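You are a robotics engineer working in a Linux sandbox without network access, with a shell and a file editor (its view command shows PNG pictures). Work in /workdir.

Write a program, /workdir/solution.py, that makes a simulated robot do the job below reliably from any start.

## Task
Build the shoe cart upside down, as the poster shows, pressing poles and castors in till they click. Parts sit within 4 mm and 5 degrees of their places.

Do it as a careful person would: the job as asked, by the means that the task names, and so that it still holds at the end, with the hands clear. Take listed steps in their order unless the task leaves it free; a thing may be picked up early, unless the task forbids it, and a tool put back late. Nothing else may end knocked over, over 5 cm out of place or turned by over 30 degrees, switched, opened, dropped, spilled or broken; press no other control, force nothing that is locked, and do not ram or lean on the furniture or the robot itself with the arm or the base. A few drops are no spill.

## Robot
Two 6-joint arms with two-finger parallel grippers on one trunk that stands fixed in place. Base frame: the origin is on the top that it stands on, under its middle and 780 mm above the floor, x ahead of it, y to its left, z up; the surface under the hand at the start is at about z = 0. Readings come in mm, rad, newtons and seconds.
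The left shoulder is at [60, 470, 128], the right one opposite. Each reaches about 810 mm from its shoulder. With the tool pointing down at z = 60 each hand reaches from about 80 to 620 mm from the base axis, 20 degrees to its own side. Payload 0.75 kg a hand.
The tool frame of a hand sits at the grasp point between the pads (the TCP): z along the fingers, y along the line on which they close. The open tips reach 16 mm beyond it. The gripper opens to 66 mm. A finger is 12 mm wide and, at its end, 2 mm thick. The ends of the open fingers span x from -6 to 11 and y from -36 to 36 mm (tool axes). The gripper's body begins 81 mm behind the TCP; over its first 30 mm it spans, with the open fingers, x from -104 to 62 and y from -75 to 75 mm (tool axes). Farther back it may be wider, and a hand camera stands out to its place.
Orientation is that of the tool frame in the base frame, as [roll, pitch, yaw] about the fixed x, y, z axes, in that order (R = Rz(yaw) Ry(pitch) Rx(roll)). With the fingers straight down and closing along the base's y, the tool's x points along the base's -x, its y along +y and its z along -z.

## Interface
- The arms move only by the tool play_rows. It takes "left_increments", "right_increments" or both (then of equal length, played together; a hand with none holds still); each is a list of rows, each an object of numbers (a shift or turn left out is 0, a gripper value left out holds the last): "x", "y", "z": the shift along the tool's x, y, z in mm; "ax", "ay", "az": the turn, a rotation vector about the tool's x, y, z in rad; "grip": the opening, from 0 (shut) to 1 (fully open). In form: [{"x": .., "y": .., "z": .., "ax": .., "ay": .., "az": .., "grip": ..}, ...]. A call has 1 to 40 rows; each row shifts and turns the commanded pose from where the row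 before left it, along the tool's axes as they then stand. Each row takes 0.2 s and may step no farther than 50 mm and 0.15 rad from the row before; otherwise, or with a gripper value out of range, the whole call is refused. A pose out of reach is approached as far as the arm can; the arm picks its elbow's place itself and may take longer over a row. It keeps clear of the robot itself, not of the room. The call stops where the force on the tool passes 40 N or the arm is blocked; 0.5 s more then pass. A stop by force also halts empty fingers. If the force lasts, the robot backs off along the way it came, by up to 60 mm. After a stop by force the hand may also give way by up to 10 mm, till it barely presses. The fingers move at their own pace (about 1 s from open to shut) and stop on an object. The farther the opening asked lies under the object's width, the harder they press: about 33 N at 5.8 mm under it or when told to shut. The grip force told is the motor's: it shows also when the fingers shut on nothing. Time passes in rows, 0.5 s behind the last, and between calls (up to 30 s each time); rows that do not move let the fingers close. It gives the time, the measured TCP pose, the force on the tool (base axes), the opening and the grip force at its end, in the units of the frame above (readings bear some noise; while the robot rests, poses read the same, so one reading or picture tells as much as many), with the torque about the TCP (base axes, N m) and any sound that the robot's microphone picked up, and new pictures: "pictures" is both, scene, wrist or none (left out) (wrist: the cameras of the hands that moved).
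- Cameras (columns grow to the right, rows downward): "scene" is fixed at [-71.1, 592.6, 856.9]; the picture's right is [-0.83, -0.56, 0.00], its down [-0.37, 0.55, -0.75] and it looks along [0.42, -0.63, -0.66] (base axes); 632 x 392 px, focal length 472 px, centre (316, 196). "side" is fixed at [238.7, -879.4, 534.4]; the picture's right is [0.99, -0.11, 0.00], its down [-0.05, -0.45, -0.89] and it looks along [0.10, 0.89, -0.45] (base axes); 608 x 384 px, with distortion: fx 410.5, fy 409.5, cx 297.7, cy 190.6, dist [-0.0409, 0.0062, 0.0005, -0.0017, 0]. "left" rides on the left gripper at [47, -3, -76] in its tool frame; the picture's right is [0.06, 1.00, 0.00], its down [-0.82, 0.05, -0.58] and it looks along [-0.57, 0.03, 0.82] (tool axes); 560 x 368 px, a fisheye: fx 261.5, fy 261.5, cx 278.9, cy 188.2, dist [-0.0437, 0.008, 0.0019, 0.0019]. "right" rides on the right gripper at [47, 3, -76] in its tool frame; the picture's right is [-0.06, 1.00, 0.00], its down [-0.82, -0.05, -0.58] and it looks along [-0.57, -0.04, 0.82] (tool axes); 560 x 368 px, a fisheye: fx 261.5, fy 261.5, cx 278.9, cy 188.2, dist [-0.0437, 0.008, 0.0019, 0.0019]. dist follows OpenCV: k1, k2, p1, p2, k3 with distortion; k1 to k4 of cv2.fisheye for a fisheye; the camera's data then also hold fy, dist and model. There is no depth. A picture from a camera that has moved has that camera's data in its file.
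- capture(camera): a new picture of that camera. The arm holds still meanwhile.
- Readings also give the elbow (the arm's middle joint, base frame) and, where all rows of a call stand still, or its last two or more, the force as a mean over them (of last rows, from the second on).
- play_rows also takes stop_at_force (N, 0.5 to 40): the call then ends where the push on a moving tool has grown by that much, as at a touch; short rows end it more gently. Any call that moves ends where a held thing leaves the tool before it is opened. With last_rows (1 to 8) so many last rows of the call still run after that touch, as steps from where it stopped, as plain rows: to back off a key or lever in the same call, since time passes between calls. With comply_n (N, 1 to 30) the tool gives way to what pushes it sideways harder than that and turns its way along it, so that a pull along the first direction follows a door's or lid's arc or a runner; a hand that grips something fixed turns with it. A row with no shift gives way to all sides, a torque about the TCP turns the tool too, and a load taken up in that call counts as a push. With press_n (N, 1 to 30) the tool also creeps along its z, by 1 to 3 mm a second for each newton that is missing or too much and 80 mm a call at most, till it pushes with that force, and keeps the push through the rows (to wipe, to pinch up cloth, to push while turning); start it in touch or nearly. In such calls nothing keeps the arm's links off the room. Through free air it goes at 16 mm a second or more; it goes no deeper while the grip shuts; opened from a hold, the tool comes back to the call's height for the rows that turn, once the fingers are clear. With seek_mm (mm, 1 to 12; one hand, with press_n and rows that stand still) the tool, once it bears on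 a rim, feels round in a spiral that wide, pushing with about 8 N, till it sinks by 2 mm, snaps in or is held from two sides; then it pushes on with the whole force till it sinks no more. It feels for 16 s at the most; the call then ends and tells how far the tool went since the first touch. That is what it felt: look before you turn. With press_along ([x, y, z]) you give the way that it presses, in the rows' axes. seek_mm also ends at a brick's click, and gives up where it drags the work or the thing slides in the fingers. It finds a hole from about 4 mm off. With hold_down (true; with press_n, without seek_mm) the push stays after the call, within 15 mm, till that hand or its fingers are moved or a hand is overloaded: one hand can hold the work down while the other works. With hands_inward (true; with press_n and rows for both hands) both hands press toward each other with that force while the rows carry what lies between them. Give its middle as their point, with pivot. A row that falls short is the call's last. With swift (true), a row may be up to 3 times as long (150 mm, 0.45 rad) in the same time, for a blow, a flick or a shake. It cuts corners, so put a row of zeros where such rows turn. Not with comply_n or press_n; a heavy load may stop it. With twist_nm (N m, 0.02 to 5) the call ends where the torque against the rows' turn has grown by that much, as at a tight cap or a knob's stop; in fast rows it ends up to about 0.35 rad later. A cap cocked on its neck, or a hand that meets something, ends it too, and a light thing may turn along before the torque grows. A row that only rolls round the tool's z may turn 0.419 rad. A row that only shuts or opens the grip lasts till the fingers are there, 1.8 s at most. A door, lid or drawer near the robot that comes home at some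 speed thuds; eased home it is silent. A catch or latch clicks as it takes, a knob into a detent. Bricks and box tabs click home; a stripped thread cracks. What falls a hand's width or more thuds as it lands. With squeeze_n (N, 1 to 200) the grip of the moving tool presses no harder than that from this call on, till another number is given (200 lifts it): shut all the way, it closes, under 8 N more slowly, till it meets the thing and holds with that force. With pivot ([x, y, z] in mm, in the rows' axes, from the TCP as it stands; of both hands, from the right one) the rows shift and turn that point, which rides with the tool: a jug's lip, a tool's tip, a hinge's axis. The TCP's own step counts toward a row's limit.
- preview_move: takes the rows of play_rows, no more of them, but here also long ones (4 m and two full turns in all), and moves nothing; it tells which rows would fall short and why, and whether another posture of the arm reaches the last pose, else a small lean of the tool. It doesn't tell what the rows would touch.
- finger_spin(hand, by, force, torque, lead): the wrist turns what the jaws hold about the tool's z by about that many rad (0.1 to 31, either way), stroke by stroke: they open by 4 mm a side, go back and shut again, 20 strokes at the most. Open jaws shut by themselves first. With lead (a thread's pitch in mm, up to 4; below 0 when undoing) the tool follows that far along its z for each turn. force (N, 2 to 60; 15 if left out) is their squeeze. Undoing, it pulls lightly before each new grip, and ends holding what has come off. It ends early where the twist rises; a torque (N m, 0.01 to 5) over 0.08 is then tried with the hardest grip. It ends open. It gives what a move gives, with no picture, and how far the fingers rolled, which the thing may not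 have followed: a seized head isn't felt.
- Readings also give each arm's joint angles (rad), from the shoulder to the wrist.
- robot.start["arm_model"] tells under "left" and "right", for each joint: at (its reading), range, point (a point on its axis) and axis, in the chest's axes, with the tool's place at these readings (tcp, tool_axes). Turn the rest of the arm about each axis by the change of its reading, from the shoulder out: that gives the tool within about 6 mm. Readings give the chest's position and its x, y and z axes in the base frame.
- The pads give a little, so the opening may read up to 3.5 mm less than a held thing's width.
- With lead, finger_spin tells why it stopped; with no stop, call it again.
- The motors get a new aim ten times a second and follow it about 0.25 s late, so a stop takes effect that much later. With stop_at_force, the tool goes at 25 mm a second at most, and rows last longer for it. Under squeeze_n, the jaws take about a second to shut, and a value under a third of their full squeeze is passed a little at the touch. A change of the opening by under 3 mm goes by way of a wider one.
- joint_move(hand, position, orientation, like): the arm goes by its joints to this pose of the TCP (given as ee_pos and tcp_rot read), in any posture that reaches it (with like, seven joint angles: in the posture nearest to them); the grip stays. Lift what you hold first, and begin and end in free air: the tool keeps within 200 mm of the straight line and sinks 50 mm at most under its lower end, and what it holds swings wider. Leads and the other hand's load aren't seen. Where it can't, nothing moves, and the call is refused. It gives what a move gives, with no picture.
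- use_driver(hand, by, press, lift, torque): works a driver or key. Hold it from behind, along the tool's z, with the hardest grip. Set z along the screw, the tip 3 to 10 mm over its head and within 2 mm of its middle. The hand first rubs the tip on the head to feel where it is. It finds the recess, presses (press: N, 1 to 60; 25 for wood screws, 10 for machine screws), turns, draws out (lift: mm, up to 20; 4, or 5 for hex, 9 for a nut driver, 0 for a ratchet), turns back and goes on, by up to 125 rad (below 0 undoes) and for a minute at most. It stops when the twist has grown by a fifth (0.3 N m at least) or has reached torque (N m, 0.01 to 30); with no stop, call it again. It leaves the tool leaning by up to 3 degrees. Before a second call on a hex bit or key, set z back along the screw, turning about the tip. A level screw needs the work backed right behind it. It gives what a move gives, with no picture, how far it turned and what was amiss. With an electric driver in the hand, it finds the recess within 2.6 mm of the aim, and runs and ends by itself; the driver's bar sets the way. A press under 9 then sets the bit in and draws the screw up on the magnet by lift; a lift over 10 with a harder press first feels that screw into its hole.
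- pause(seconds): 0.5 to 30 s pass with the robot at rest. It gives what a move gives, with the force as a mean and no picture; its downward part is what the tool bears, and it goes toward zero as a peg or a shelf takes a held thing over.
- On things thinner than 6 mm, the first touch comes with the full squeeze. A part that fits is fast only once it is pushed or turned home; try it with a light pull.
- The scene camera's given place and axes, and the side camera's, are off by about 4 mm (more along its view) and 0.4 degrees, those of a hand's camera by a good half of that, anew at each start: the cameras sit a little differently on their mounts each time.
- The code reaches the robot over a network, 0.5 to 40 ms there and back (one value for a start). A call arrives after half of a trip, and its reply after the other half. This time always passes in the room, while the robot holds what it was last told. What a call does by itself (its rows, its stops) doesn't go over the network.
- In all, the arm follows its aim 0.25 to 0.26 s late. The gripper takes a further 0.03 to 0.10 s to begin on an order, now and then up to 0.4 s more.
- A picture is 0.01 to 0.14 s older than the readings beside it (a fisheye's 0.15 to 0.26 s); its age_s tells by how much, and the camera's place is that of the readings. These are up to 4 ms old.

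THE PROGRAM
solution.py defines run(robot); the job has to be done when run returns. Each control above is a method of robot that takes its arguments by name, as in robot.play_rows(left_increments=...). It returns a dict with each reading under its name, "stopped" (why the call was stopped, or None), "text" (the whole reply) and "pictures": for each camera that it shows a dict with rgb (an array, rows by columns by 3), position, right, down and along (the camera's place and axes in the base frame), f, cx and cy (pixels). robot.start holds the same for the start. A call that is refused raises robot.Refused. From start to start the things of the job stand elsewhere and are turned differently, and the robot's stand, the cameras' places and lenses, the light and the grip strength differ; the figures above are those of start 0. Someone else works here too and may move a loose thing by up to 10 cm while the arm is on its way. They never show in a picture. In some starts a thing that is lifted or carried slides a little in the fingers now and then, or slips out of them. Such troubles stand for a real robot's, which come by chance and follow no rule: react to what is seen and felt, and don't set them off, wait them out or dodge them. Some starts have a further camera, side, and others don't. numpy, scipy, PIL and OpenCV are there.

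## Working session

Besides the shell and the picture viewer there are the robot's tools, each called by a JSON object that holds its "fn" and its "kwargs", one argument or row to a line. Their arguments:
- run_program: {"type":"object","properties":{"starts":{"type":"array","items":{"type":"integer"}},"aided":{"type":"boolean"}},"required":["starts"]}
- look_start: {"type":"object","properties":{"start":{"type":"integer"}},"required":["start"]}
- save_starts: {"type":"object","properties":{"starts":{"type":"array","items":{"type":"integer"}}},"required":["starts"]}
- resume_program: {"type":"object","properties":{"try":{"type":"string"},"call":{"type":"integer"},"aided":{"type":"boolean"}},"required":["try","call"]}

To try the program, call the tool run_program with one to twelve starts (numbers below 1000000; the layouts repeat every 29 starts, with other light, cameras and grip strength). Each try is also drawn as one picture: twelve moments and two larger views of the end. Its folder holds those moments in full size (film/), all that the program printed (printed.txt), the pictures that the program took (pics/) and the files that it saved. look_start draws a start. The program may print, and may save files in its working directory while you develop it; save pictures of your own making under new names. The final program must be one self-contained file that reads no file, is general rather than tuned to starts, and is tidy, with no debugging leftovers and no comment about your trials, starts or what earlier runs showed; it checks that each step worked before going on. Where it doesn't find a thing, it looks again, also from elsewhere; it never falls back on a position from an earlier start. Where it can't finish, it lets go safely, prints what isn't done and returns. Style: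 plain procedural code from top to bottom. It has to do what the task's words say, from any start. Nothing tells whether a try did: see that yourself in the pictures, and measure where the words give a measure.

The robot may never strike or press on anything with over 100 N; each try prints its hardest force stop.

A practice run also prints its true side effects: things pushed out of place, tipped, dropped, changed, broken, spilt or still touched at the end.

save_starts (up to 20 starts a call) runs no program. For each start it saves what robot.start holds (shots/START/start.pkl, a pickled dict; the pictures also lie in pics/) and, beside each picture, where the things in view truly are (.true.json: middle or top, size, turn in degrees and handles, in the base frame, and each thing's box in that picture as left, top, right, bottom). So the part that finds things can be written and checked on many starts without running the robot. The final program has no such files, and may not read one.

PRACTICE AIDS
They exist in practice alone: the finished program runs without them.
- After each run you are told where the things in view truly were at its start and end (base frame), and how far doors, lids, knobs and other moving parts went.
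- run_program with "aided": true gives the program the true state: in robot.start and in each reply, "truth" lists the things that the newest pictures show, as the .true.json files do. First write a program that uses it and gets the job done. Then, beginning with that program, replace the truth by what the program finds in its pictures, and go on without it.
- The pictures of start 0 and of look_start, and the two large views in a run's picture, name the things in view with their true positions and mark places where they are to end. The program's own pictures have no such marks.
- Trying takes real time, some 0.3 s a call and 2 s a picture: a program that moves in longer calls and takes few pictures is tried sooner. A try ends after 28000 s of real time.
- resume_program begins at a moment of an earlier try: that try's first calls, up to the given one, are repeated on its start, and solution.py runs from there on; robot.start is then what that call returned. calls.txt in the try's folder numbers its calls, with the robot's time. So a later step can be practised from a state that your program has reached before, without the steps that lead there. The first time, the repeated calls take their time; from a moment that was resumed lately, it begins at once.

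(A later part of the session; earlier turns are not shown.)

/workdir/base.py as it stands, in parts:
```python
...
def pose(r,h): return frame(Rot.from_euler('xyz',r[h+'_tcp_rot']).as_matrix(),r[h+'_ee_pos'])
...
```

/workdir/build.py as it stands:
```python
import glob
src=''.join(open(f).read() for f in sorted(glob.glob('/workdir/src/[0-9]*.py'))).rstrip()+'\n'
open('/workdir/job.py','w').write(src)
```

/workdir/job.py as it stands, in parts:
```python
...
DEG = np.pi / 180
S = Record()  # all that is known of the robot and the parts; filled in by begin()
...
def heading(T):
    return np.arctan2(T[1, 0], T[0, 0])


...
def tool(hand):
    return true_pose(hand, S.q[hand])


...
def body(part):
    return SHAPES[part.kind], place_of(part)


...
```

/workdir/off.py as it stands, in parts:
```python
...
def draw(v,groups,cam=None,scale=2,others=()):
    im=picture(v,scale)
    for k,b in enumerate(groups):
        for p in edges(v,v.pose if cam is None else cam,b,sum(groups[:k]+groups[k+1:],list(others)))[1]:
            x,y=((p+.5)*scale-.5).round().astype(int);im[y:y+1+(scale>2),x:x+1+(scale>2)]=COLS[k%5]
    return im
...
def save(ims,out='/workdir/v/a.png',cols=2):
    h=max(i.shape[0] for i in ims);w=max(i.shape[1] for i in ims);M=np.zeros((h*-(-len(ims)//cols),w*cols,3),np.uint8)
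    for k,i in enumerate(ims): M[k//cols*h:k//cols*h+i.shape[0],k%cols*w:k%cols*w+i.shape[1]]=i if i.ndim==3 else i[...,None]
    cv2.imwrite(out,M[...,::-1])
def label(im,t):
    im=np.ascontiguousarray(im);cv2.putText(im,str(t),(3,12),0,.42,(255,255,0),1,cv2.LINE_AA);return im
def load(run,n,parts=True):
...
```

```bash
cd /workdir; cat off.py; ls runs/027_start10; grep -n "is_seen\|< press" runs/027_start10/out.txt | cut -c1-220; tail -25 runs/027_start10/calls.txt | head -3; cat runs/027_start10/printed.txt | tail -5
```

```text
"""offline helpers"""
import os;os.environ['OMP_NUM_THREADS']='1'
import build,job,pickle,json,glob,time,tab
from job import *
np.set_printoptions(suppress=True,linewidth=200,precision=2)
def fake(s):
    st=pickle.load(open(f'/workdir/shots/{s}/start.pkl','rb'))
    S.reply=st;S.q={h:read_joints(h) for h in OTHER};S.errors={h:0*ERROR_SPREAD for h in OTHER};S.parts=[];S.held={h:None for h in OTHER};S.rack=None
    S.random=np.random.default_rng(0);S.margin=16;S.white_tint={};S.lenses=st["pictures"];S.clutter_height=45
    S.mount={h:inv(frame(Rotation.from_euler('xyz',st[h+'_tcp_rot']).as_matrix(),st[h+'_ee_pos']))@camera_pose(st['pictures'][h]) for h in OTHER}
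    return st
def picture(v,scale=1,gamma=.7):
    im=((v.lens['rgb']/255.)**gamma*255).astype(np.uint8);return cv2.resize(im,None,fx=scale,fy=scale,interpolation=cv2.INTER_CUBIC)
COLS=[(255,0,0),(0,255,0),(255,0,255),(0,255,255),(255,255,0)]
def draw(v,groups,cam=None,scale=2,others=()):
    im=picture(v,scale)
    for k,b in enumerate(groups):
        for p in edges(v,v.pose if cam is None else cam,b,sum(groups[:k]+groups[k+1:],list(others)))[1]:
            x,y=((p+.5)*scale-.5).round().astype(int);im[y:y+1+(scale>2),x:x+1+(scale>2)]=COLS[k%5]
    return im
def crop(im,v,p,scale,half,cam=None,size=None):
    x,y=((project(v.lens,apply(inv(v.pose if cam is None else cam),[p])[0])+.5)*scale).astype(int);half=int(half*scale)
    x=int(np.clip(x,0,im.shape[1]));y=int(np.clip(y,0,im.shape[0]))
    im=np.pad(im,((half,half),(half,half),(0,0)))[y:y+2*half,x:x+2*half];return cv2.resize(im,(size,size),interpolation=cv2.INTER_AREA) if size else im
def save(ims,out='/workdir/v/a.png',cols=2):
    h=max(i.shape[0] for i in ims);w=max(i.shape[1] for i in ims);M=np.zeros((h*-(-len(ims)//cols),w*cols,3),np.uint8)
    for k,i in enumerate(ims): M[k//cols*h:k//cols*h+i.shape[0],k%cols*w:k%cols*w+i.shape[1]]=i if i.ndim==3 else i[...,None]
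    cv2.imwrite(out,M[...,::-1])
def label(im,t):
    im=np.ascontiguousarray(im);cv2.putText(im,str(t),(3,12),0,.42,(255,255,0),1,cv2.LINE_AA);return im
def load(run,n,parts=True):
    d=pickle.load(open(glob.glob(f'/workdir/runs/{run}/views/%03d.pkl'%n)[0],'rb'))
    S.q=d['q'];S.errors=d['errors'];S.mount=d['mount'];S.white_tint=d.get('white',{'left':np.array([5.18,-.01,.03]),'right':np.array([5.13,-.03,.03])});S.clutter_height=45;S.reply={h+'_finger_gap':d['gaps'][h] for h in OTHER}
    S.held={h:None for h in OTHER};S.random=getattr(S,'random',None) or np.random.default_rng(0);S.margin=18
    if parts:
        S.parts=[]
        for k,on,T in d['parts']: new_part(k,T).was=on
        if S.parts: S.white,S.blue=S.parts[:2]
    S.lenses={**pickle.load(open('/workdir/shots/0/start.pkl','rb'))['pictures'],d['camera']:d['lens']} if not hasattr(S,'lenses') else {**S.lenses,d['camera']:d['lens']}
    v=make_view(d['camera'],d['lens']);v.truth=d['truth'];v.n=n;return v
calls.txt
film
film.png
out.txt
pics
printed.txt
solution.py
state_156.pkl
state_199.pkl
state_283.pkl
state_347.pkl
state_527.pkl
state_581.pkl
state_636.pkl
state_680.pkl
views
watchdog.txt
35:[154 563s]   < press height -0.28 [2.2 0.1] F [ 0.4 -0.4 -2.5] 21.8/1 19.7/2 16.1/2 12.8/1 10.0/1 6.3/1 4.9/1 -0.3/6 -0.3/-2
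53:[197 703s]   < press height 0.81 [2.2 4.4] F [-1.7 -3.5 -1.3] 18.9/0 12.9/1 8.5/1 4.2/2 1.9/3 1.5/3 0.8/9 0.8/-1
72:[248 865s]   < press height 26.87 [0.9 2.3] F [ 0.7 -0.9 -2.1] 28.4/5 27.8/6 26.8/2 28.0/8 26.9/11 26.7/-2
78:[281 960s]   < press height 0.37 [-2.6  2.4] F [ 2.8  0.6 -0.6] 21.0/1 16.3/2 12.8/2 9.2/2 3.9/2 1.6/3 1.7/4 0.4/8 0.4/-1
101:[345 1138s]   < press height -2.16 [2.5 2.5] F [ 0.8  1.2 -4.1] 22.3/1 17.6/0 13.2/1 9.3/2 6.6/3 5.9/4 4.2/8 3.1/8 0.9/13 -2.2/10 -2.2/-4
131:[462 1606s]   < press height 0.06 [-1.2 -0.6] F [-0.2 -0.1 -4.7] 45.1/0 43.1/-1 42.4/0 33.3/-1 22.5/-1 11.8/-0 0.1/-0 -0.7/-5
151:[523 1810s]   < press height 5.96 [-1.6 -2. ] F [-2.3  1.9 -2.1] 11.1/-0 8.3/1 7.2/4 6.0/2 6.0/-2
152:[527 1817s]   < is_seen v97 True 0.85 | true [513.0, 102.0, 319.0] y3 t0 mine [511.  103.  320.4]
169:[577 1978s]   < press height -0.61 [-1.5  5.3] F [-3.4 -2.2 -3.8] 6.5/-1 -0.6/2 -0.0/-4
170:[581 1986s]   < is_seen v105 True 0.92 | true [513.0, -98.0, 319.0] y-100 t0 mine [508.1 -99.3 319.6]
188:[632 2164s]   < press height 0.13 [-1.4  0.8] F [-0.3 -2.3 -1.3] 9.7/2 4.3/3 0.1/3 0.1/-1
189:[636 2173s]   < is_seen v114 True 0.84 | true [181.0, 105.0, 319.0] y-9 t0 mine [177.5 106.5 320.8]
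207:[676 2304s]   < press height 0.73 [ 0.6 -0.9] F [-0.1  1.3  0.3] 10.2/0 3.7/2 0.7/6 0.7/0
208:[680 2311s]   < is_seen v123 True 0.82 | true [180.0, -98.0, 319.0] y-160 t0 mine [175.  -94.6 320. ]
236:[775 2689s]   < press height -46.34 [0.8 1. ] F [-0.5 -0.7 -0.2] 13.0/1 9.1/1 8.1/0 2.2/4 -0.4/7 0.2/8 0.6/13 -1.0/17 -1.0/19 -3.8/21 -4.7/22 -12.0/22 -19.8/23 -44.7/20 -46.7/29 -46.8/30 -46.3/35 -46.1/-0
800 1184.9 s capture
801 1187.0 s pause
802 1191.5 s play_rows
```

```bash
cd /workdir; cat > t50.py <<'E'
import sys,pickle,numpy as np,cv2
run=sys.argv[1];ims=[]
for n in sys.argv[2:]:
    d=pickle.load(open(f'runs/{run}/views/{int(n):03d}.pkl','rb'));im=np.ascontiguousarray(d['lens']['rgb'][:368,:560]).copy()
    cv2.putText(im,f"{n} {d['camera']} c{d['call']}",(5,18),0,.6,(255,255,0),2);ims.append(im)
while len(ims)%3: ims.append(0*ims[0])
cv2.imwrite('v/a.png',np.vstack([np.hstack(ims[i:i+3]) for i in range(0,len(ims),3)])[...,::-1])
E
python t50.py 027_start10 137 138 139 140 141 142
```

```text
(no output)
```

View /workdir/v/a.png

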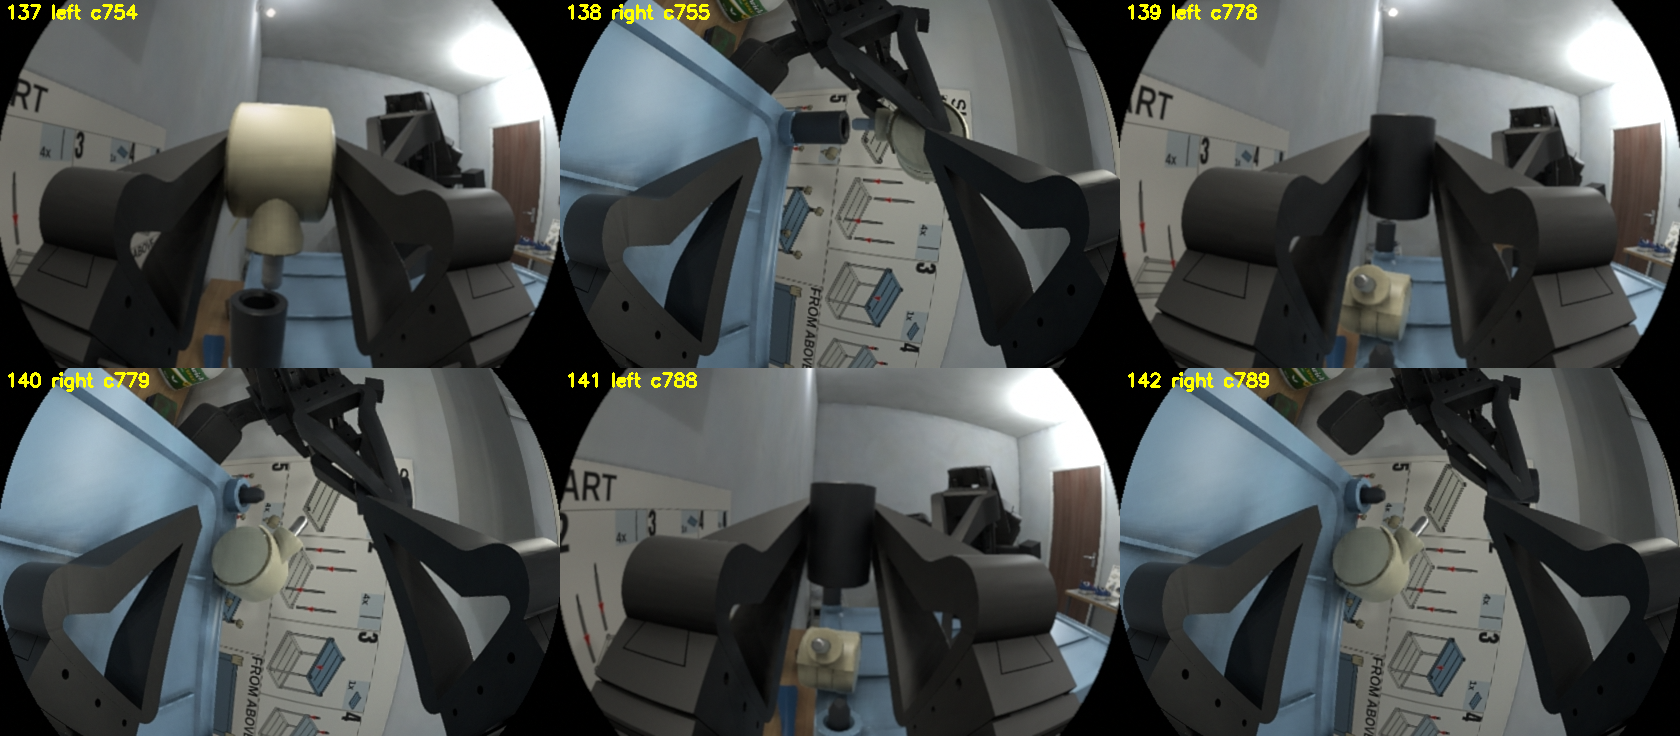

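```bash
cd /workdir; sed -n '/> fit_blue_shelf/,$p' runs/027_start17/out.txt | cut -c1-200 | head -42; echo ======; sed -n '/> fit_blue_shelf/,/lower_shelf/p' runs/027_start25/out.txt | cut -c1-200|grep -v '^.*! \(move\|take\|fit_b\)'; echo =====; sed -n '/> fit_blue_shelf/,$p' runs/027_start6/out.txt | cut -c1-200|head -22; grep -h "arrived" -A1 runs/027_start*/out.txt | grep -B1 "grasp left 1[5-9]" | cut -c1-150
```

```text
[343 1238s] > fit_blue_shelf
[343 1238s]  > move_by_rim 78.0
[343 1238s]   > take_shelf 29
[349 1263s]    locate v65 0.62 0.61 [ 0.9  0.6 62.1 -0.1  0.4  0.1]
[352 1269s]    locate v66 0.56 0.55 [-11.7   0.4  45.5  -1.7  -0.3   0.2]
[357 1279s]    locate v67 0.49 0.49 [-8.9  1.1 35.3 -0.8  0.7 -0.9]
[359 1285s]    arrived [ -2.   -1.2 -14.7   1.   -1.3  -0.2]
[362 1310s]    ! grasp the left hand did not get hold of the blue shelf
[362 1310s]   ! take_shelf the left hand did not get hold of the blue shelf
[362 1310s]  ! move_by_rim the left hand did not get hold of the blue shelf
[362 1310s] ! fit_blue_shelf the left hand did not get hold of the blue shelf
trying again: the left hand did not get hold of the blue shelf
[363 1312s] > fit_blue_shelf
[363 1312s]  > move_by_rim 78.0
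[363 1312s]   > take_shelf 29
[368 1320s]    locate v68 0.62 0.62 [-4.6  3.1 69.  -1.5 -0.2 -0.2]
[375 1333s]    locate v69 0.6 0.48 [ 1.  -1.3 34.3  0.9  0.5  0.7]
[376 1337s]    arrived [  0.1  -0.9 -15.9   0.5  -1.2  -0.2]
[379 1359s]    ! grasp the left hand did not get hold of the blue shelf
[379 1359s]   ! take_shelf the left hand did not get hold of the blue shelf
[379 1359s]  ! move_by_rim the left hand did not get hold of the blue shelf
[379 1359s] ! fit_blue_shelf the left hand did not get hold of the blue shelf
trying again: the left hand did not get hold of the blue shelf
[380 1361s] > fit_blue_shelf
[380 1361s]  > move_by_rim 78.0
[380 1361s]   > take_shelf 29
[384 1367s]    locate v70 0.61 0.61 [-0.6  1.7 65.8 -0.5 -0.3 -0.7]
[387 1373s]    locate v71 0.61 0.47 [-0.9 -1.9 36.9  0.1 -0.1  0.6]
[388 1377s]    arrived [  0.6  -0.3 -17.9   0.9  -1.   -0.1]
[391 1407s]    ! grasp the left hand did not get hold of the blue shelf
[391 1407s]   ! take_shelf the left hand did not get hold of the blue shelf
[391 1407s]  ! move_by_rim the left hand did not get hold of the blue shelf
[391 1407s] ! fit_blue_shelf the left hand did not get hold of the blue shelf
trying again: the left hand did not get hold of the blue shelf
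[392 1409s] > fit_blue_shelf
[392 1409s]  > move_by_rim 78.0
[392 1409s]   > take_shelf 29
[396 1416s]    locate v72 0.63 0.63 [ 0.3  4.9 65.5 -0.1  0.  -0.4]
[401 1426s]    locate v73 0.57 0.47 [ 0.2 -3.5 34.4  0.5  0.7  0.4]
[404 1431s]    locate v74 0.64 0.53 [-1.   3.1 33.3 -0.4 -0.  -0.7]
[405 1436s]    arrived [  0.2  -1.7 -17.5   1.1  -1.1  -0.2]
[408 1463s]    ! grasp the left hand did not get hold of the blue shelf
======
[378 1354s] > fit_blue_shelf
[378 1354s]  > move_by_rim 78.0
[378 1354s]   > take_shelf 29
[384 1384s]    locate v76 0.64 0.64 [-4.1  4.1 64.3 -0.   0.4  0.5]
[389 1394s]    locate v77 0.58 0.55 [-7.  -0.8 40.  -0.8  0.2 -1.4]
[392 1400s]    locate v78 0.52 0.52 [-8.1  0.3 38.8 -1.1 -0.   1.1]
[394 1405s]    arrived [ -1.1  -0.6 -16.    0.6  -0.9   0.1]
[397 1430s]    ! grasp the left hand did not get hold of the blue shelf
trying again: the left hand did not get hold of the blue shelf
[398 1433s] > fit_blue_shelf
[398 1433s]  > move_by_rim 78.0
[398 1433s]   > take_shelf 29
[403 1440s]    locate v79 0.62 0.62 [ 3.4 -0.2 58.7 -0.2 -0.1 -1.3]
[408 1448s]    locate v80 0.59 0.59 [ 1.1  0.5 37.5  0.4  0.3  0.9]
[409 1453s]    arrived [  0.4  -1.  -10.2   0.5  -0.7  -0.3]
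[410 1457s]    < grasp left 18.8 | true [388.0, 321.0, 17.0] y0 t0 mine [395.7 316.   22.7]
[410 1457s]   < take_shelf gap 18.8 | true [388.0, 321.0, 17.0] y0 t0 mine [395.7 316.   22.7]
[412 1489s]   STOPPED stopped in row 10 (left hand): the held thing left the tool; the commanded pose is now the measured one
trying again: the left arm stopped: stopped in row 10 (left hand): the held thing left the tool; the commanded pose is now the measured one
the blue shelf slipped out of the left hand
[414 1492s] > fit_blue_shelf
[414 1492s]  > find_again blue shelf
[417 1505s]  < find_again [386.2 332.6   0.2]
[417 1505s]  > move_by_rim 78.0
[417 1505s]   > take_shelf 29
[421 1519s]    locate v82 0.63 0.58 [ 3.9  2.  63.8 -0.4  0.9 -1. ]
[424 1526s]    locate v83 0.51 0.5 [ 0.   2.4 38.5  0.5 -0.7  1.7]
[425 1530s]    arrived [-0.9 -1.  -5.7  0.  -0.3 -0.2]
[428 1557s]    ! grasp the left hand did not get hold of the blue shelf
trying again: the left hand did not get hold of the blue shelf
[429 1559s] > fit_blue_shelf
[429 1559s]  > move_by_rim 78.0
[429 1559s]   > take_shelf 29
[433 1566s]    locate v84 0.6 0.58 [ 0.2  3.  64.  -0.5  0.1  0.5]
[440 1579s]    locate v85 0.52 0.52 [-4.4  2.4 39.7  0.2 -0.6 -1.1]
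[445 1589s]    locate v86 0.53 0.52 [-1.7 -3.4 29.   0.1  1.2  0.7]
[447 1594s]    arrived [-1.4 -0.8 -6.3  0.3 -0.5  0.2]
[448 1599s]    < grasp left 18.7 | true [383.0, 343.0, 17.0] y-4 t0 mine [391.5 336.8  22. ]
[448 1599s]   < take_shelf gap 18.7 | true [383.0, 343.0, 17.0] y-4 t0 mine [391.5 336.8  22. ]
[451 1645s]  < move_by_rim
[453 1655s]  < plan_turning [  -3. -101.   12.] [[312.0, 344.0, 318.0], [349.0, 414.0, 312.0], [337.0, 372.0, 333.0], [326.0, 411.0, 330.0], [326.0, 420.0, 393.0], [394.0, 151.0, 373.0]]
[453 1655s]  > take_shelf 46
[457 1676s]   locate v87 0.71 0.71 [-9.1 -6.7 43.2  0.1  0.5 -0.1]
[460 1681s]   locate v88 0.73 0.73 [-3.  -1.5 40.9  1.2 -0.1  0.9]
[461 1685s]   arrived [ 0.4  1.5 -0.1 -0.3  0.1  0.4]
[462 1687s]   < grasp left 20.9 | true [385.0, 209.0, 116.0] y-1 t77 mine [383.5 209.6 116.8]
[462 1687s]  < take_shelf gap 20.9 | true [385.0, 209.0, 116.0] y-1 t77 mine [383.5 209.6 116.8]
[465 1741s]  > lower_shelf
=====
[460 1583s] > fit_blue_shelf
[460 1583s]  > move_by_rim 78.0
[460 1583s]   > take_shelf 29
[466 1612s]    locate v80 0.59 0.59 [-2.7  2.4 63.5  0.  -0.2  0.9]
[477 1633s]    locate v81 0.52 0.51 [-6.8 -0.4 38.8 -1.   0.2 -1.2]
[490 1656s]    locate v82 0.56 0.56 [-4.8  2.8 33.6 -0.4  0.7  0.9]
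[492 1660s]    arrived [ 1.1 -1.5 -6.4  0.3  0.1  0.2]
[493 1677s]    < grasp left 21.9 | true [386.0, 269.0, 17.0] y0 t0 mine [407.2 266.5  17. ]
[493 1677s]   < take_shelf gap 21.9 | true [386.0, 269.0, 17.0] y0 t0 mine [407.2 266.5  17. ]
[496 1723s]  < move_by_rim
[498 1731s]  ! plan_turning no way to turn the blue shelf
[498 1731s] ! fit_blue_shelf no way to turn the blue shelf
trying again: no way to turn the blue shelf
[499 1739s] > fit_blue_shelf
[499 1744s]  ! plan_turning no way to turn the blue shelf
[499 1744s] ! fit_blue_shelf no way to turn the blue shelf
trying again: no way to turn the blue shelf
[500 1751s] > fit_blue_shelf
[500 1755s]  ! plan_turning no way to turn the blue shelf
[500 1755s] ! fit_blue_shelf no way to turn the blue shelf
trying again: no way to turn the blue shelf
[501 1761s] > fit_blue_shelf
[368 1198s]    arrived [ 0.5 -1.7 -7.9  0.4 -0.6  0.3]
[369 1202s]    < grasp left 19.1 | true [336.0, 271.0, 17.0] y0 t0 mine [347.2 271.1  21.6]
--
[367 1418s]    arrived [ 0.3 -1.1 -8.6  0.7 -0.6  0. ]
[368 1422s]    < grasp left 18.7 | true [386.0, 269.0, 17.0] y0 t0 mine [388.2 271.8  20.1]
--
[109 393s]    arrived [ 0.4 -1.8 -5.7  0.  -0.2  0.2]
[110 396s]    < grasp left 18.6 | true [436.0, 292.0, 39.0] y-16 t6 mine [448.6 285.   42. ]
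--
[412 1584s]    arrived [-0.   0.6 -8.4 -0.1 -0.4  0.3]
[413 1588s]    < grasp left 18.7 | true [386.0, 360.0, 17.0] y-5 t0 mine [409.2 354.6  21.1]
--
[409 1453s]    arrived [  0.4  -1.  -10.2   0.5  -0.7  -0.3]
[410 1457s]    < grasp left 18.8 | true [388.0, 321.0, 17.0] y0 t0 mine [395.7 316.   22.7]
--
[447 1594s]    arrived [-1.4 -0.8 -6.3  0.3 -0.5  0.2]
[448 1599s]    < grasp left 18.7 | true [383.0, 343.0, 17.0] y-4 t0 mine [391.5 336.8  22. ]
--
[409 1406s]    arrived [ 0.6 -2.1 -7.2  0.5 -0.3  0.3]
[410 1410s]    < grasp left 18.6 | true [386.0, 270.0, 17.0] y0 t0 mine [395.7 267.2  18.2]
--
[111 388s]    arrived [ 0.9 -1.2 -3.5 -0.1 -0.   0.4]
[112 392s]    < grasp left 18.7 | true [456.0, 288.0, 31.0] y-9 t7 mine [456.3 287.2  29.7]
--
[436 1491s]    arrived [ 0.1 -0.6 -4.3 -0.2 -0.2  0.3]
[437 1494s]    < grasp left 18.6 | true [375.0, 360.0, 17.0] y-3 t0 mine [378.7 360.3  15.1]
```

```bash
cd /workdir; cat > t51.py <<'E'
from off import *
import sys
ims=[]
for a in sys.argv[1:]:
    run,n=a.split(':');v=load('027_start'+run,int(n))
    d=pickle.load(open(f'runs/027_start{run}/views/%03d.pkl'%int(n),'rb'))
    print(a,'blue',S.blue.pose[:3,3],heading(S.blue.pose)/DEG,'tool',tool('left')[:3,3],[(t['centre'],t['yaw'],t['tilt']) for t in v.truth or [] if 'shelf' in t['name']],'q',S.q['left'])
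    ims.append(label(draw(v,[[body(S.blue)],[body(S.white)]],scale=1),a))
save(ims,cols=3)
E
python t51.py 17:65 17:66 17:67 17:68 17:69 17:71 12:69 12:70 12:71
```

```text
17:65 blue [339.68 320.92   0.07] -0.3408397137777674 tool [343.04 197.06  91.41] [([350.0, 53.0, 17.0], 0.0, 0), ([343.0, 319.0, 17.0], 0.0, 0)] q [ 0.86  0.3   1.65 -0.19  1.33  0.91]
17:66 blue [339.83 320.96  -0.63] -0.5624588315378071 tool [343.24 202.1   69.58] [([350.0, 53.0, 17.0], 0.0, 0), ([343.0, 319.0, 17.0], 0.0, 0)] q [ 0.85  0.32  1.7  -0.19  1.26  0.91]
17:67 blue [352.79 323.1   -3.37] -0.7189951957122422 tool [355.87 203.5   55.  ] [([350.0, 53.0, 17.0], 0.0, 0), ([343.0, 319.0, 17.0], 0.0, 0)] q [ 0.84  0.38  1.67 -0.22  1.25  0.9 ]
17:68 blue [361.57 324.42  -5.73] -0.10270424890127068 tool [365.31 196.86  80.27] [([350.0, 53.0, 17.0], 0.0, 0), ([344.0, 320.0, 17.0], 0.0, 0)] q [ 0.83  0.39  1.56 -0.21  1.36  0.89]
17:69 blue [366.33 329.28  -9.97] -0.21374956354292693 tool [370.36 207.05  52.53] [([350.0, 53.0, 17.0], 0.0, 0), ([344.0, 320.0, 17.0], 0.0, 0)] q [ 0.82  0.42  1.61 -0.24  1.29  0.91]
17:71 blue [366.64 330.33  -9.15] -0.05495863551048032 tool [370.76 207.65  53.1 ] [([350.0, 53.0, 17.0], 0.0, 0), ([345.0, 321.0, 17.0], 0.0, 0)] q [ 0.81  0.42  1.61 -0.24  1.29  0.9 ]
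12:69 blue [380.87 271.63  -0.08] 0.506031984109465 tool [385.53 151.54  93.94] [([394.0, 11.0, 21.0], -1.0, 2), ([385.0, 270.0, 17.0], 0.0, 0)] q [ 0.83  0.49  1.34 -0.08  1.43  0.81]
12:70 blue [383.87 274.27  -2.94] -0.5714196601125473 tool [386.31 154.95  68.43] [([394.0, 11.0, 21.0], -1.0, 2), ([385.0, 270.0, 17.0], 0.0, 0)] q [ 0.82  0.51  1.4  -0.08  1.35  0.8 ]
12:71 blue [389.8  275.39  -3.39] 0.287693772921286 tool [394.47 157.3   56.83] [([394.0, 11.0, 21.0], -1.0, 2), ([385.0, 270.0, 17.0], 0.0, 0)] q [ 0.81  0.54  1.38 -0.11  1.34  0.81]
```

View /workdir/v/a.png

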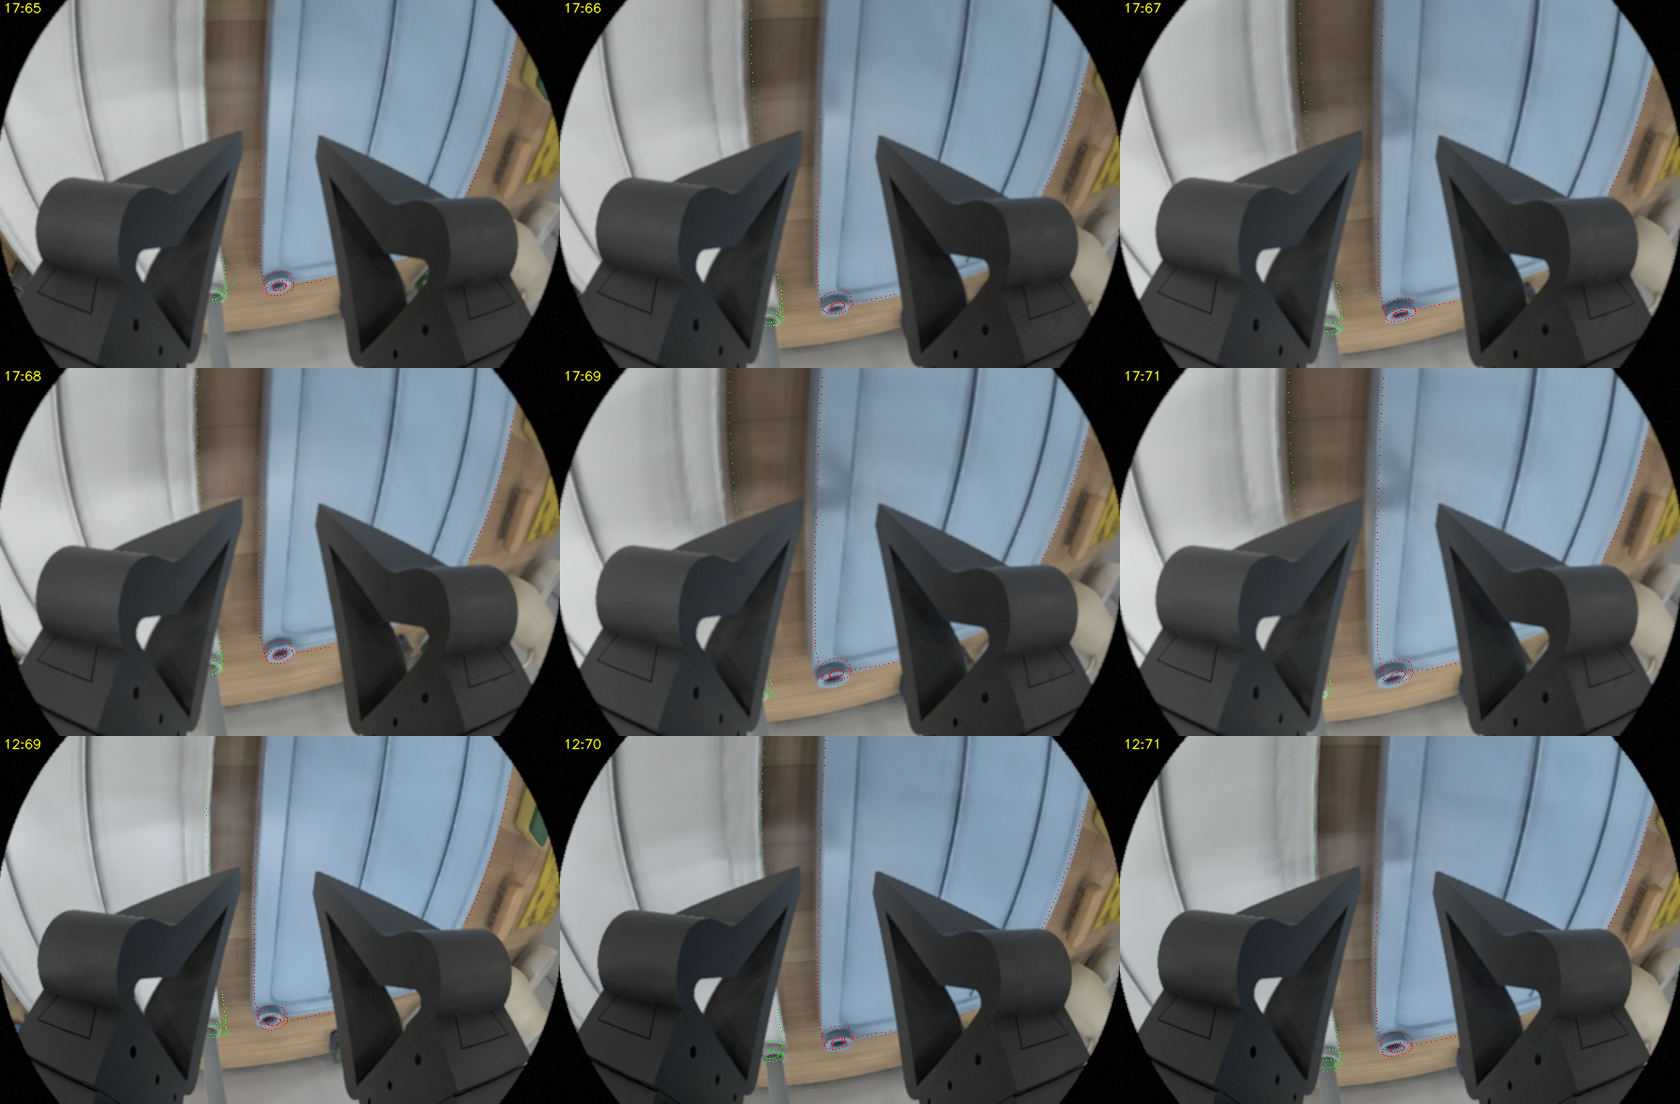

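```bash
cd /workdir; sed -n '/insert sleeve right 1/,$p' runs/027_start21/out.txt | cut -c1-215 | head -48; echo ======; sed -n '/fit_next sleeve \[1/,$p' runs/027_start3/out.txt | cut -c1-170 | grep -v "poise\|sight v\|look_in" | head -90
```

```text
[580 2236s]  > insert sleeve right 1 w22 [-3.  0. 27.] z[ 0.9  0.  -0.4]
[587 2279s]   < sight v105 off [-11.8  -7.4  33.1] tilt [-1.1 -0.3] local [10.   4.6 -7.4] doubt 0.06 sc [0.51, 0.53] | true [541.0, -6.0, 365.0] y5 t3 mine [548.9 -12.1 358.2]
[600 2350s]   < poise off [ 2.8 -1.3  1.9] tilt [-0.6 -0. ]
[603 2357s]   < sight v107 off [ 5.7 -2.3  1. ] tilt [-1.5 -1. ] local [ 6.5  5.9 -6.4] doubt 0.41 sc [0.55, 0.49] | true [560.0, -2.0, 333.0] y5 t3 mine [563.2  -7.3 327.1]
[616 2428s]   < poise off [-0.8 -2.9 -2.1] tilt [-1.2 -0.3]
[619 2436s]   < sight v109 off [ 0.8  0.1 -9.4] tilt [-0.4 -0.3] local [ 5.1  3.6 -2.9] doubt 0.18 sc [0.44, 0.44] | true [550.0, 2.0, 323.0] y5 t1 mine [557.3  -6.4 320.3]
[631 2497s]   < poise off [ 2.3 -3.  -1.5] tilt [-1.4 -0.8]
[634 2505s]   < sight v111 off [ 5.5 -3.3  1.2] tilt [-1.3 -0.3] local [ 1.8  3.5 -5.6] doubt 0.44 sc [0.51, 0.55] | true [553.0, -4.0, 333.0] y5 t2 mine [558.1 -10.  328.1]
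[646 2562s]   < poise off [-4.  -3.3  6.1] tilt [-1.  -0.4]
[651 2578s]   < press height 18.57 [-5.4 -3.5] F [4.3 5.  2.4] 17.1/2 16.0/1 18.5/-2 18.6/1 18.6/2
[655 2587s]   < sight v113 off [-7.7 -3.2  9.3] tilt [1.2 0. ] local [ 1.8  2.9 -6.9] doubt 0.47 sc [0.51, 0.49] | true [540.0, -3.0, 341.0] y6 t1 mine [545.7  -9.1 335. ]
[668 2660s]   < poise off [-0.2 -0.9 -6.3] tilt [2.1 0.6]
[671 2668s]   < sight v115 off [ -1.6  -2.4 -13.5] tilt [5.7 3.1] local [ 0.3  2.5 -3.7] doubt 1.15 sc [0.33, 0.4] | true [547.0, 0.0, 319.0] y4 t2 mine [551.7  -8.4 315.2]
[684 2741s]   < poise off [-3.9 -1.8 -0.1] tilt [0.1 0.2]
[687 2749s]   < sight v117 off [-3.5  0.4  0.3] tilt [-6.2 -4.9] local [ 2.6  2.6 -3.8] doubt 0.47 sc [0.49, 0.57] | true [543.0, 0.0, 332.0] y4 t6 mine [548.6  -7.5 328.8]
[700 2826s]   < poise off [ 0.7 -6.8  2.7] tilt [-0.3 -0.2]
[703 2833s]   < sight v119 off [ 2.1 -9.   1.5] tilt [-1.3 -0.1] local [ 1.1  4.4 -2.9] doubt 0.32 sc [0.55, 0.52] | true [550.0, -8.0, 333.0] y4 t2 mine [553.4 -14.3 331.1]
[716 2909s]   < poise off [-6.6 -0.4 -1.5] tilt [ 0.5 -0.3]
[721 2931s]   < press height 12.36 [-9.9 -1.6] F [ 7.   7.4 10. ] 17.8/1 11.2/4 11.9/9 12.4/2 12.1/10
[725 2941s]   < sight v121 off [-15.3  -2.1  -0.2] tilt [ 1.1 -0.7] local [ 4.2  6.1 -3.8] doubt 0.11 sc [0.5, 0.45] | true [536.0, 2.0, 332.0] y6 t4 mine [540.9  -4.4 328.5]
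[725 2941s]   ! poise out of the right arm's reach
[725 2941s]  ! insert out of the right arm's reach
[725 2941s] ! fit_next out of the right arm's reach
trying again: out of the right arm's reach
[726 2946s] > fit_next sleeve [1, 2, 3]
[726 2947s]  > hand_over sleeve right 11.19
[731 2986s]   < look_in_hand v122 0.6 [-2.5  0.1  6.1  0.4  6.1  1.7] gap 20.5
[734 3007s]   locate v123 0.58 0.57 [ 1.  -0.1 62.2  1.9 -4.4  1.1]
[743 3034s]   locate v124 0.57 0.55 [ 0.2  1.3 40.4  0.5  1.2 -0.5]
[744 3039s]   arrived [-0.7  0.6 -0.8  0.2 -0.2  0.2]
[745 3041s]   < grasp left 21.7 | true [415.0, -51.0, 343.0] y119 t127 mine [418.  -50.6 346.8]
[750 3055s]   < look_in_hand v125 0.61 [-3.7 -0.1  1.2 -0.7  2.6  0.8] gap 21.7
[750 3055s]  > hand_over sleeve left 14.18
[756 3083s]   < look_in_hand v126 0.58 [-3.4 -0.1  0.8 -0.5  1.8  0.8] gap 21.7
[759 3101s]   locate v127 0.49 0.48 [-4.5  3.6 61.7 -3.4 -0.3  0.2]
[766 3118s]   locate v128 0.42 0.42 [ 0.9 -1.1 46.9  2.1 -2.1  0.5]
[767 3123s]   arrived [-0.7  0.8 -0.1 -0.5 -0.2 -0.5]
[768 3127s]   < grasp right 21.5 | true [344.0, -61.0, 432.0] y175 t104 mine [350.5 -65.3 430.2]
[773 3140s]   < look_in_hand v129 0.5 [-3.2  0.3  2.2  0.6 -0.4  0.1] gap 21.5
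[773 3140s]  > hand_over sleeve right 10.41
[779 3176s]   < look_in_hand v130 0.51 [-1.8  0.5  0.6  1.7 -2.2  1.4] gap 21.5
[782 3192s]   locate v131 0.57 0.57 [ 1.8 -4.4 59.   3.1  0.5  0.8]
[791 3223s]   locate v132 0.54 0.55 [-0.7  2.4 37.8 -0.8 -2.1  0.3]
[792 3230s]   arrived [-0.4  1.2 -1.5 -0.3  0.2  0. ]
[793 3234s]   < grasp left 21.7 | true [265.0, -55.0, 329.0] y-45 t135 mine [271.5 -50.4 338.1]
[798 3250s]   < look_in_hand v133 0.58 [-1.4 -0.1 -5.6 -0.2 -0.1  1.3] gap 21.7
[798 3250s]  > hand_over sleeve left 4.88
[804 3293s]   < look_in_hand v134 0.51 [-2.2 -0.  -4.7 -0.4  1.9  1. ] gap 21.7
======
[556 2018s] > fit_next sleeve [1, 2, 3]
[556 2020s]  > pick sleeve@[ 181. -326.   12.] right w22 [-8.  0. 17.] z[1. 0. 0.]
[562 2044s]   locate v115 0.66 0.66 [-2.6 -0.7 59.6  0.5 -3.6  0.9]
[565 2049s]   locate v116 0.64 0.62 [ 1.5  0.1 39.1  0.3  2.8 -0.6]
[566 2051s]   arrived [-1.1  0.  -3.3 -0.4 -0.5 -0. ]
[567 2053s]    STOPPED stopped in row 1 (right hand): the force on the tool passed its limit at 54 N (the readings are from after the stop); the commanded pose is now the
[569 2057s]   ! grasp the right hand did not get hold of the sleeve
[569 2057s]  ! pick the right hand did not get hold of the sleeve
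[569 2057s] ! fit_next the right hand did not get hold of the sleeve
trying again: the right hand did not get hold of the sleeve
[570 2059s] > fit_next sleeve [1, 2, 3]
[570 2059s]  > pick sleeve@[ 183. -326.   13.] right w22 [-8.  0. 26.] z[1. 0. 0.]
[574 2067s]   locate v117 0.64 0.62 [ 4.6 -1.5 67.6  0.6 -0.3  0.3]
[581 2079s]   locate v118 0.63 0.63 [-1.2  0.  39.4  0.   1.3  0.2]
[582 2082s]   arrived [-1.  -1.4 -2.   0.2 -0.3  0.2]
[583 2083s]    STOPPED stopped in row 1 (right hand): the force on the tool passed its limit at 45 N (the readings are from after the stop); the commanded pose is now the
[583 2083s]   < grasp right 24.1 | true [175.0, -331.0, 12.0] y-88 t90 mine [ 184.5 -333.4   15.2]
[586 2091s]  < pick gap 24.1
[586 2091s]  > insert sleeve right 1 w22 [-36.  -0.  12.] z[1. 0. 0.]
[592 2115s]   ! sight the sleeve or its seat is not seen
[592 2115s]  ! insert the sleeve or its seat is not seen
[592 2115s] ! fit_next the sleeve or its seat is not seen
trying again: the sleeve or its seat is not seen
[593 2118s] > fit_next sleeve [1, 2, 3]
[593 2118s]  > find_again white shelf
[596 2126s]  < find_again [408.8  -0.9   1.7]
[596 2126s]  > put_down sleeve
[600 2150s]  < put_down [ 115.4 -256.4   19.2] [-0.8 -0.5  0. ]
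[600 2150s]  > survey ['sleeve'] [ 115.4 -256.4   19.2]
[604 2160s]   > inspect sleeve [ 184.3 -335.1   19.8]
[610 2176s]   < inspect v125 [ 164.5 -339.5   11.5] 0.9 1.0
[610 2176s]  < survey v125 ['white shelf@[409.  -1.  19.]', 'blue shelf@[407.  -0. 287.]', 'pole@[ 570. -108.  165.]', 'pole@[245. 107. 162.]', 'pole@[238. -95. 163.]', '
[610 2177s]  > pick sleeve@[ 181. -339.   12.] right w22 [-8.  0. 17.] z[1. 0. 0.]
[614 2186s]   locate v126 0.64 0.64 [ 5.2  3.3 68.6 -1.   0.6  1.1]
[629 2207s]   locate v127 0.64 0.64 [-1.6  4.4 40.7 -0.5  2.1 -1. ]
[644 2228s]   locate v128 0.63 0.63 [-5.3  1.1 30.5 -0.7 -0.4  0.6]
[648 2235s]   arrived [ 1.6 -2.9 -1.7  0.6  0.3 -0. ]
[649 2237s]    STOPPED stopped in row 1 (right hand): the force on the tool passed its limit at 49 N (the readings are from after the stop); the commanded pose is now the
[651 2241s]   ! grasp the right hand did not get hold of the sleeve
[651 2241s]  ! pick the right hand did not get hold of the sleeve
[651 2241s] ! fit_next the right hand did not get hold of the sleeve
trying again: the right hand did not get hold of the sleeve
[652 2243s] > fit_next sleeve [1, 2, 3]
[652 2244s]  > pick sleeve@[ 184. -341.   14.] right w22 [-8.  0. 24.] z[1.  0.  0.3]
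[656 2253s]   locate v129 0.74 0.74 [ 3.7  1.9 74.7 -1.9  2.2 -0.5]
[671 2275s]   locate v130 0.74 0.74 [-3.3  6.9 41.  -1.6 -2.3  0.3]
[686 2296s]   locate v131 0.7 0.7 [-1.8  6.7 33.8 -1.5 -1.2 -1.1]
[700 2317s]   arrived [ 1.8 -8.2 -3.6  1.7 -0.2  0.3]
[701 2319s]   < grasp right 21.8 | true [181.0, -355.0, 12.0] y-87 t90 mine [ 182.3 -357.5   16.1]
[704 2327s]  < pick gap 21.5
[704 2327s]  > insert sleeve right 1 w22 [-11.  -1.  30.] z[ 1.  -0.   0.2]
[765 2554s]   < press height 0.02 [-3.8  2.2] F [ 2.7 -0.2  2.2] 12.1/3 9.2/3 2.2/2 0.0/5 -1.8/2
[769 2562s]   < is_seen v141 True 0.86 | true [561.0, -109.0, 319.0] y180 t0 mine [ 566.6 -109.5  322.2]
[769 2562s]  < insert white [407.6  -1.7   1.6] -2.56 | true [399.0, 0.0, 17.0] y-3 t0 mine [407.4  -1.6  18.6]
[769 2562s] CHECKPOINT state_769.pkl
[769 2562s] < fit_next None
[769 2562s] > fit_next sleeve [2, 3]
[769 2563s]  > pick sleeve@[ 602. -231.   19.] right w22 [-6.  0. 22.] z[ 0.8  0.  -0.6]
[774 2588s]   locate v142 0.69 0.69 [ 5.1  6.2 81.9 -1.  -3.2  2. ]
[787 2613s]   locate v143 0.73 0.73 [ 4.5 -0.1 37.8 -0.4  0.1 -0.3]
[794 2626s]   locate v144 0.69 0.69 [-1.8  1.3 33.7  0.2 -0.6 -0.1]
[795 2629s]   arrived [ 1.9 -1.1 -2.8  0.3  1.3  0.1]
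[796 2632s]   < grasp right 21.7 | true [601.0, -230.0, 17.0] y-1 t0 mine [ 605.6 -237.4   21.9]
[799 2642s]  < pick gap 21.7
[799 2642s]  > insert sleeve right 2 w22 [-10.   1.  22.] z[ 0.8 -0.  -0.6]
[839 2813s]   < press height -0.92 [ 0.2 -4. ] F [-0.7  0.  -2.1] 8.3/3 3.8/2 3.2/4 1.0/1 -0.9/4 -2.1/-2
[843 2821s]   < is_seen v150 True 0.82 | true [242.0, 103.0, 319.0] y1 t0 mine [243.3 107.  319.1]
[843 2821s]  < insert white [407.5  -2.1   1.6] -2.46 | true [404.0, -5.0, 17.0] y-2 t0 mine [407.4  -2.   18.6]
[843 2821s] CHECKPOINT state_843.pkl
[843 2821s] < fit_next None
[843 2821s] > fit_next sleeve [3]
[843 2822s] ! fit_next no part is found that can be picked up
trying again: no part is found that can be picked up
[844 2825s] > fit_next sleeve [3]
[844 2825s] ! fit_next no part is found that can be picked up
trying again: no part is found that can be picked up
[845 2828s] > fit_next sleeve [3]
[845 2828s] ! fit_next no part is found that can be picked up
trying again: no part is found that can be picked up
[846 2830s] > fit_next sleeve [3]
[846 2831s] ! fit_next no part is found that can be picked up
trying again: no part is found that can be picked up
giving up (fit_next did not work in 4 attempts); not done: the sleeves, the castors
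[847 2833s] > finish
[850 2846s] < finish white [407.5  -2.1   1.6] -2.46 blue [405.4  -1.5 269.6] | true [404.0, -5.0, 285.0] y178 t0 mine [405.2  -1.4 286.6]
[850 2846s] end
```

```bash
cd /workdir; cat > t52.py <<'E'
import pickle,numpy as np
np.set_printoptions(suppress=True,linewidth=200,precision=2)
for run,n,h in [(21,107,'right'),(21,111,'right'),(3,116,'right'),(3,128,'right'),(3,131,'right'),(12,39,'right'),(12,55,'right'),(12,68,'right'),(12,92,'left'),(12,112,'right'),(12,124,'right'),(10,138,'left'),(6,40,'right')]:
    d=pickle.load(open(f'runs/027_start{run}/views/{n:03d}.pkl','rb'));print(run,n,h,d['q'][h])
E
python t52.py; python t50.py 027_start3 116 118 128; sed -n 12,36p runs/027_start6/out.txt | cut -c1-220
```

```text
21 107 right [ 0.81  0.58  0.69 -0.18  0.73  0.1 ]
21 111 right [ 0.81  0.55  0.74 -0.19  0.72  0.1 ]
3 116 right [ 0.87 -0.38  2.58 -0.08  0.93  0.87]
3 128 right [ 0.81 -0.37  2.6  -0.05  0.96  0.79]
3 131 right [ 0.63 -0.23  2.51  0.07  1.13  0.55]
12 39 right [ 0.98  0.95  0.73 -1.75  0.48 -1.37]
12 55 right [1.07 0.44 1.54 1.44 0.7  1.41]
12 68 right [ 1.64  0.23  2.18 -1.69  1.46 -0.75]
12 92 left [ 0.63  0.25  1.14 -0.04  0.71  0.06]
12 112 right [ 1.29  0.38  0.92 -0.02  0.91  0.02]
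12 124 right [ 1.3  -0.04  1.31 -0.3   1.42  0.56]
10 138 left [0.42 0.52 1.32 2.21 1.37 1.06]
6 40 right [ 0.98  0.93  0.66 -0.95  0.52 -2.15]
[75 278s] < inspect v25 [ 258.7 -176.4   14.1] 1.01 0.15
[75 278s] > inspect castor [ 355.1 -177.1   59.6]
[81 297s] < inspect v27 [ 339.3 -176.2   14.2] 0.94 0.2
[81 297s] > inspect castor [ 440.1 -176.8   59.2]
[87 316s] < inspect v29 [ 425.6 -181.3   13.1] 0.73 0.05
[87 316s] > fit_next pole [0, 1, 2, 3]
[87 318s]  > pick pole@[ 382. -277.   30.] right w16 [ -4.   0. 141.] z[ 0.9  0.  -0.3]
[91 331s]   locate v30 0.78 0.78 [ 6.5  0.8 60.2 -0.1  0.2  0.2]
[94 336s]   locate v31 0.77 0.77 [-0.9  0.  38.1 -0.  -0.1  0.4]
[95 338s]   arrived [-0.5 -1.  -1.1  0.2 -0.   0. ]
[96 341s]   < grasp right 14.6 | true [385.0, -271.0, 28.0] y-90 t90 mine [ 387.6 -276.3   30.6]
[99 352s]   < look_in_hand v32 0.75 [ 1.9  0.3 -3.   0.2 -0.2  0.1] gap 14.6
[99 352s]  < pick gap 14.6
[99 352s]  > insert pole right 0 w16 [ -6.  -0. 144.] z[ 0.9  0.  -0.3]
[105 388s]   < sight v34 off [-1.9  0.7 31.3] tilt [-0.5  0.1] local [ 0.9  1.2 -2.2] doubt 0.28 sc [0.61, 0.37] | true [547.0, 110.0, 218.0] y-55 t1 mine [551.  101.9 217. ]
[118 443s]   < poise off [0.4 1.9 7.3] tilt [-0.4 -0.6]
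[121 449s]   < sight v36 off [ 0.2  4.7 -4.1] tilt [ 0.6 -0.2] local [-1.3 -2.4  9.7] doubt 0.17 sc [0.58, 0.31] | true [549.0, 108.0, 190.0] y-56 t1 mine [553.6 101.3 193.5]
[134 500s]   < poise off [-0.9 -1.3  0.5] tilt [0.6 0.2]
[137 505s]   < sight v38 off [-7.5 -4.3  6.6] tilt [0.8 0.1] local [4.  0.2 2.3] doubt 0.52 sc [0.51, 0.34] | true [548.0, 103.0, 195.0] y-54 t0 mine [551.8  95.9 196.8]
[150 564s]   < poise off [1.1 0.2 6.4] tilt [ 0.  -0.7]
[153 569s]   < sight v40 off [ 5.4  3.6 -3.1] tilt [ 0.  -0.9] local [-0.5 -2.2  8.2] doubt 0.66 sc [0.57, 0.31] | true [554.0, 105.0, 193.0] y-55 t1 mine [558.2  98.6 193. ]
[158 592s]   < poise off [0.7 1.2 9.7] tilt [-0.5 -0.6]
[181 655s]    STOPPED stopped in row 2 (right hand): the force on the tool passed its limit at 44 N (the readings are from after the stop); the commanded pose is now the measured one
[182 657s]   ! press the right arm stopped: stopped in row 2 (right hand): the force on the tool passed its limit at 44 N (the readings are from after the stop); the commanded pose is now the measured one
the right arm stopped: stopped in row 2 (right hand): the force on the tool passed its limit at 44 N (the readings are from after the stop); the commanded pose is now the measured one
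```

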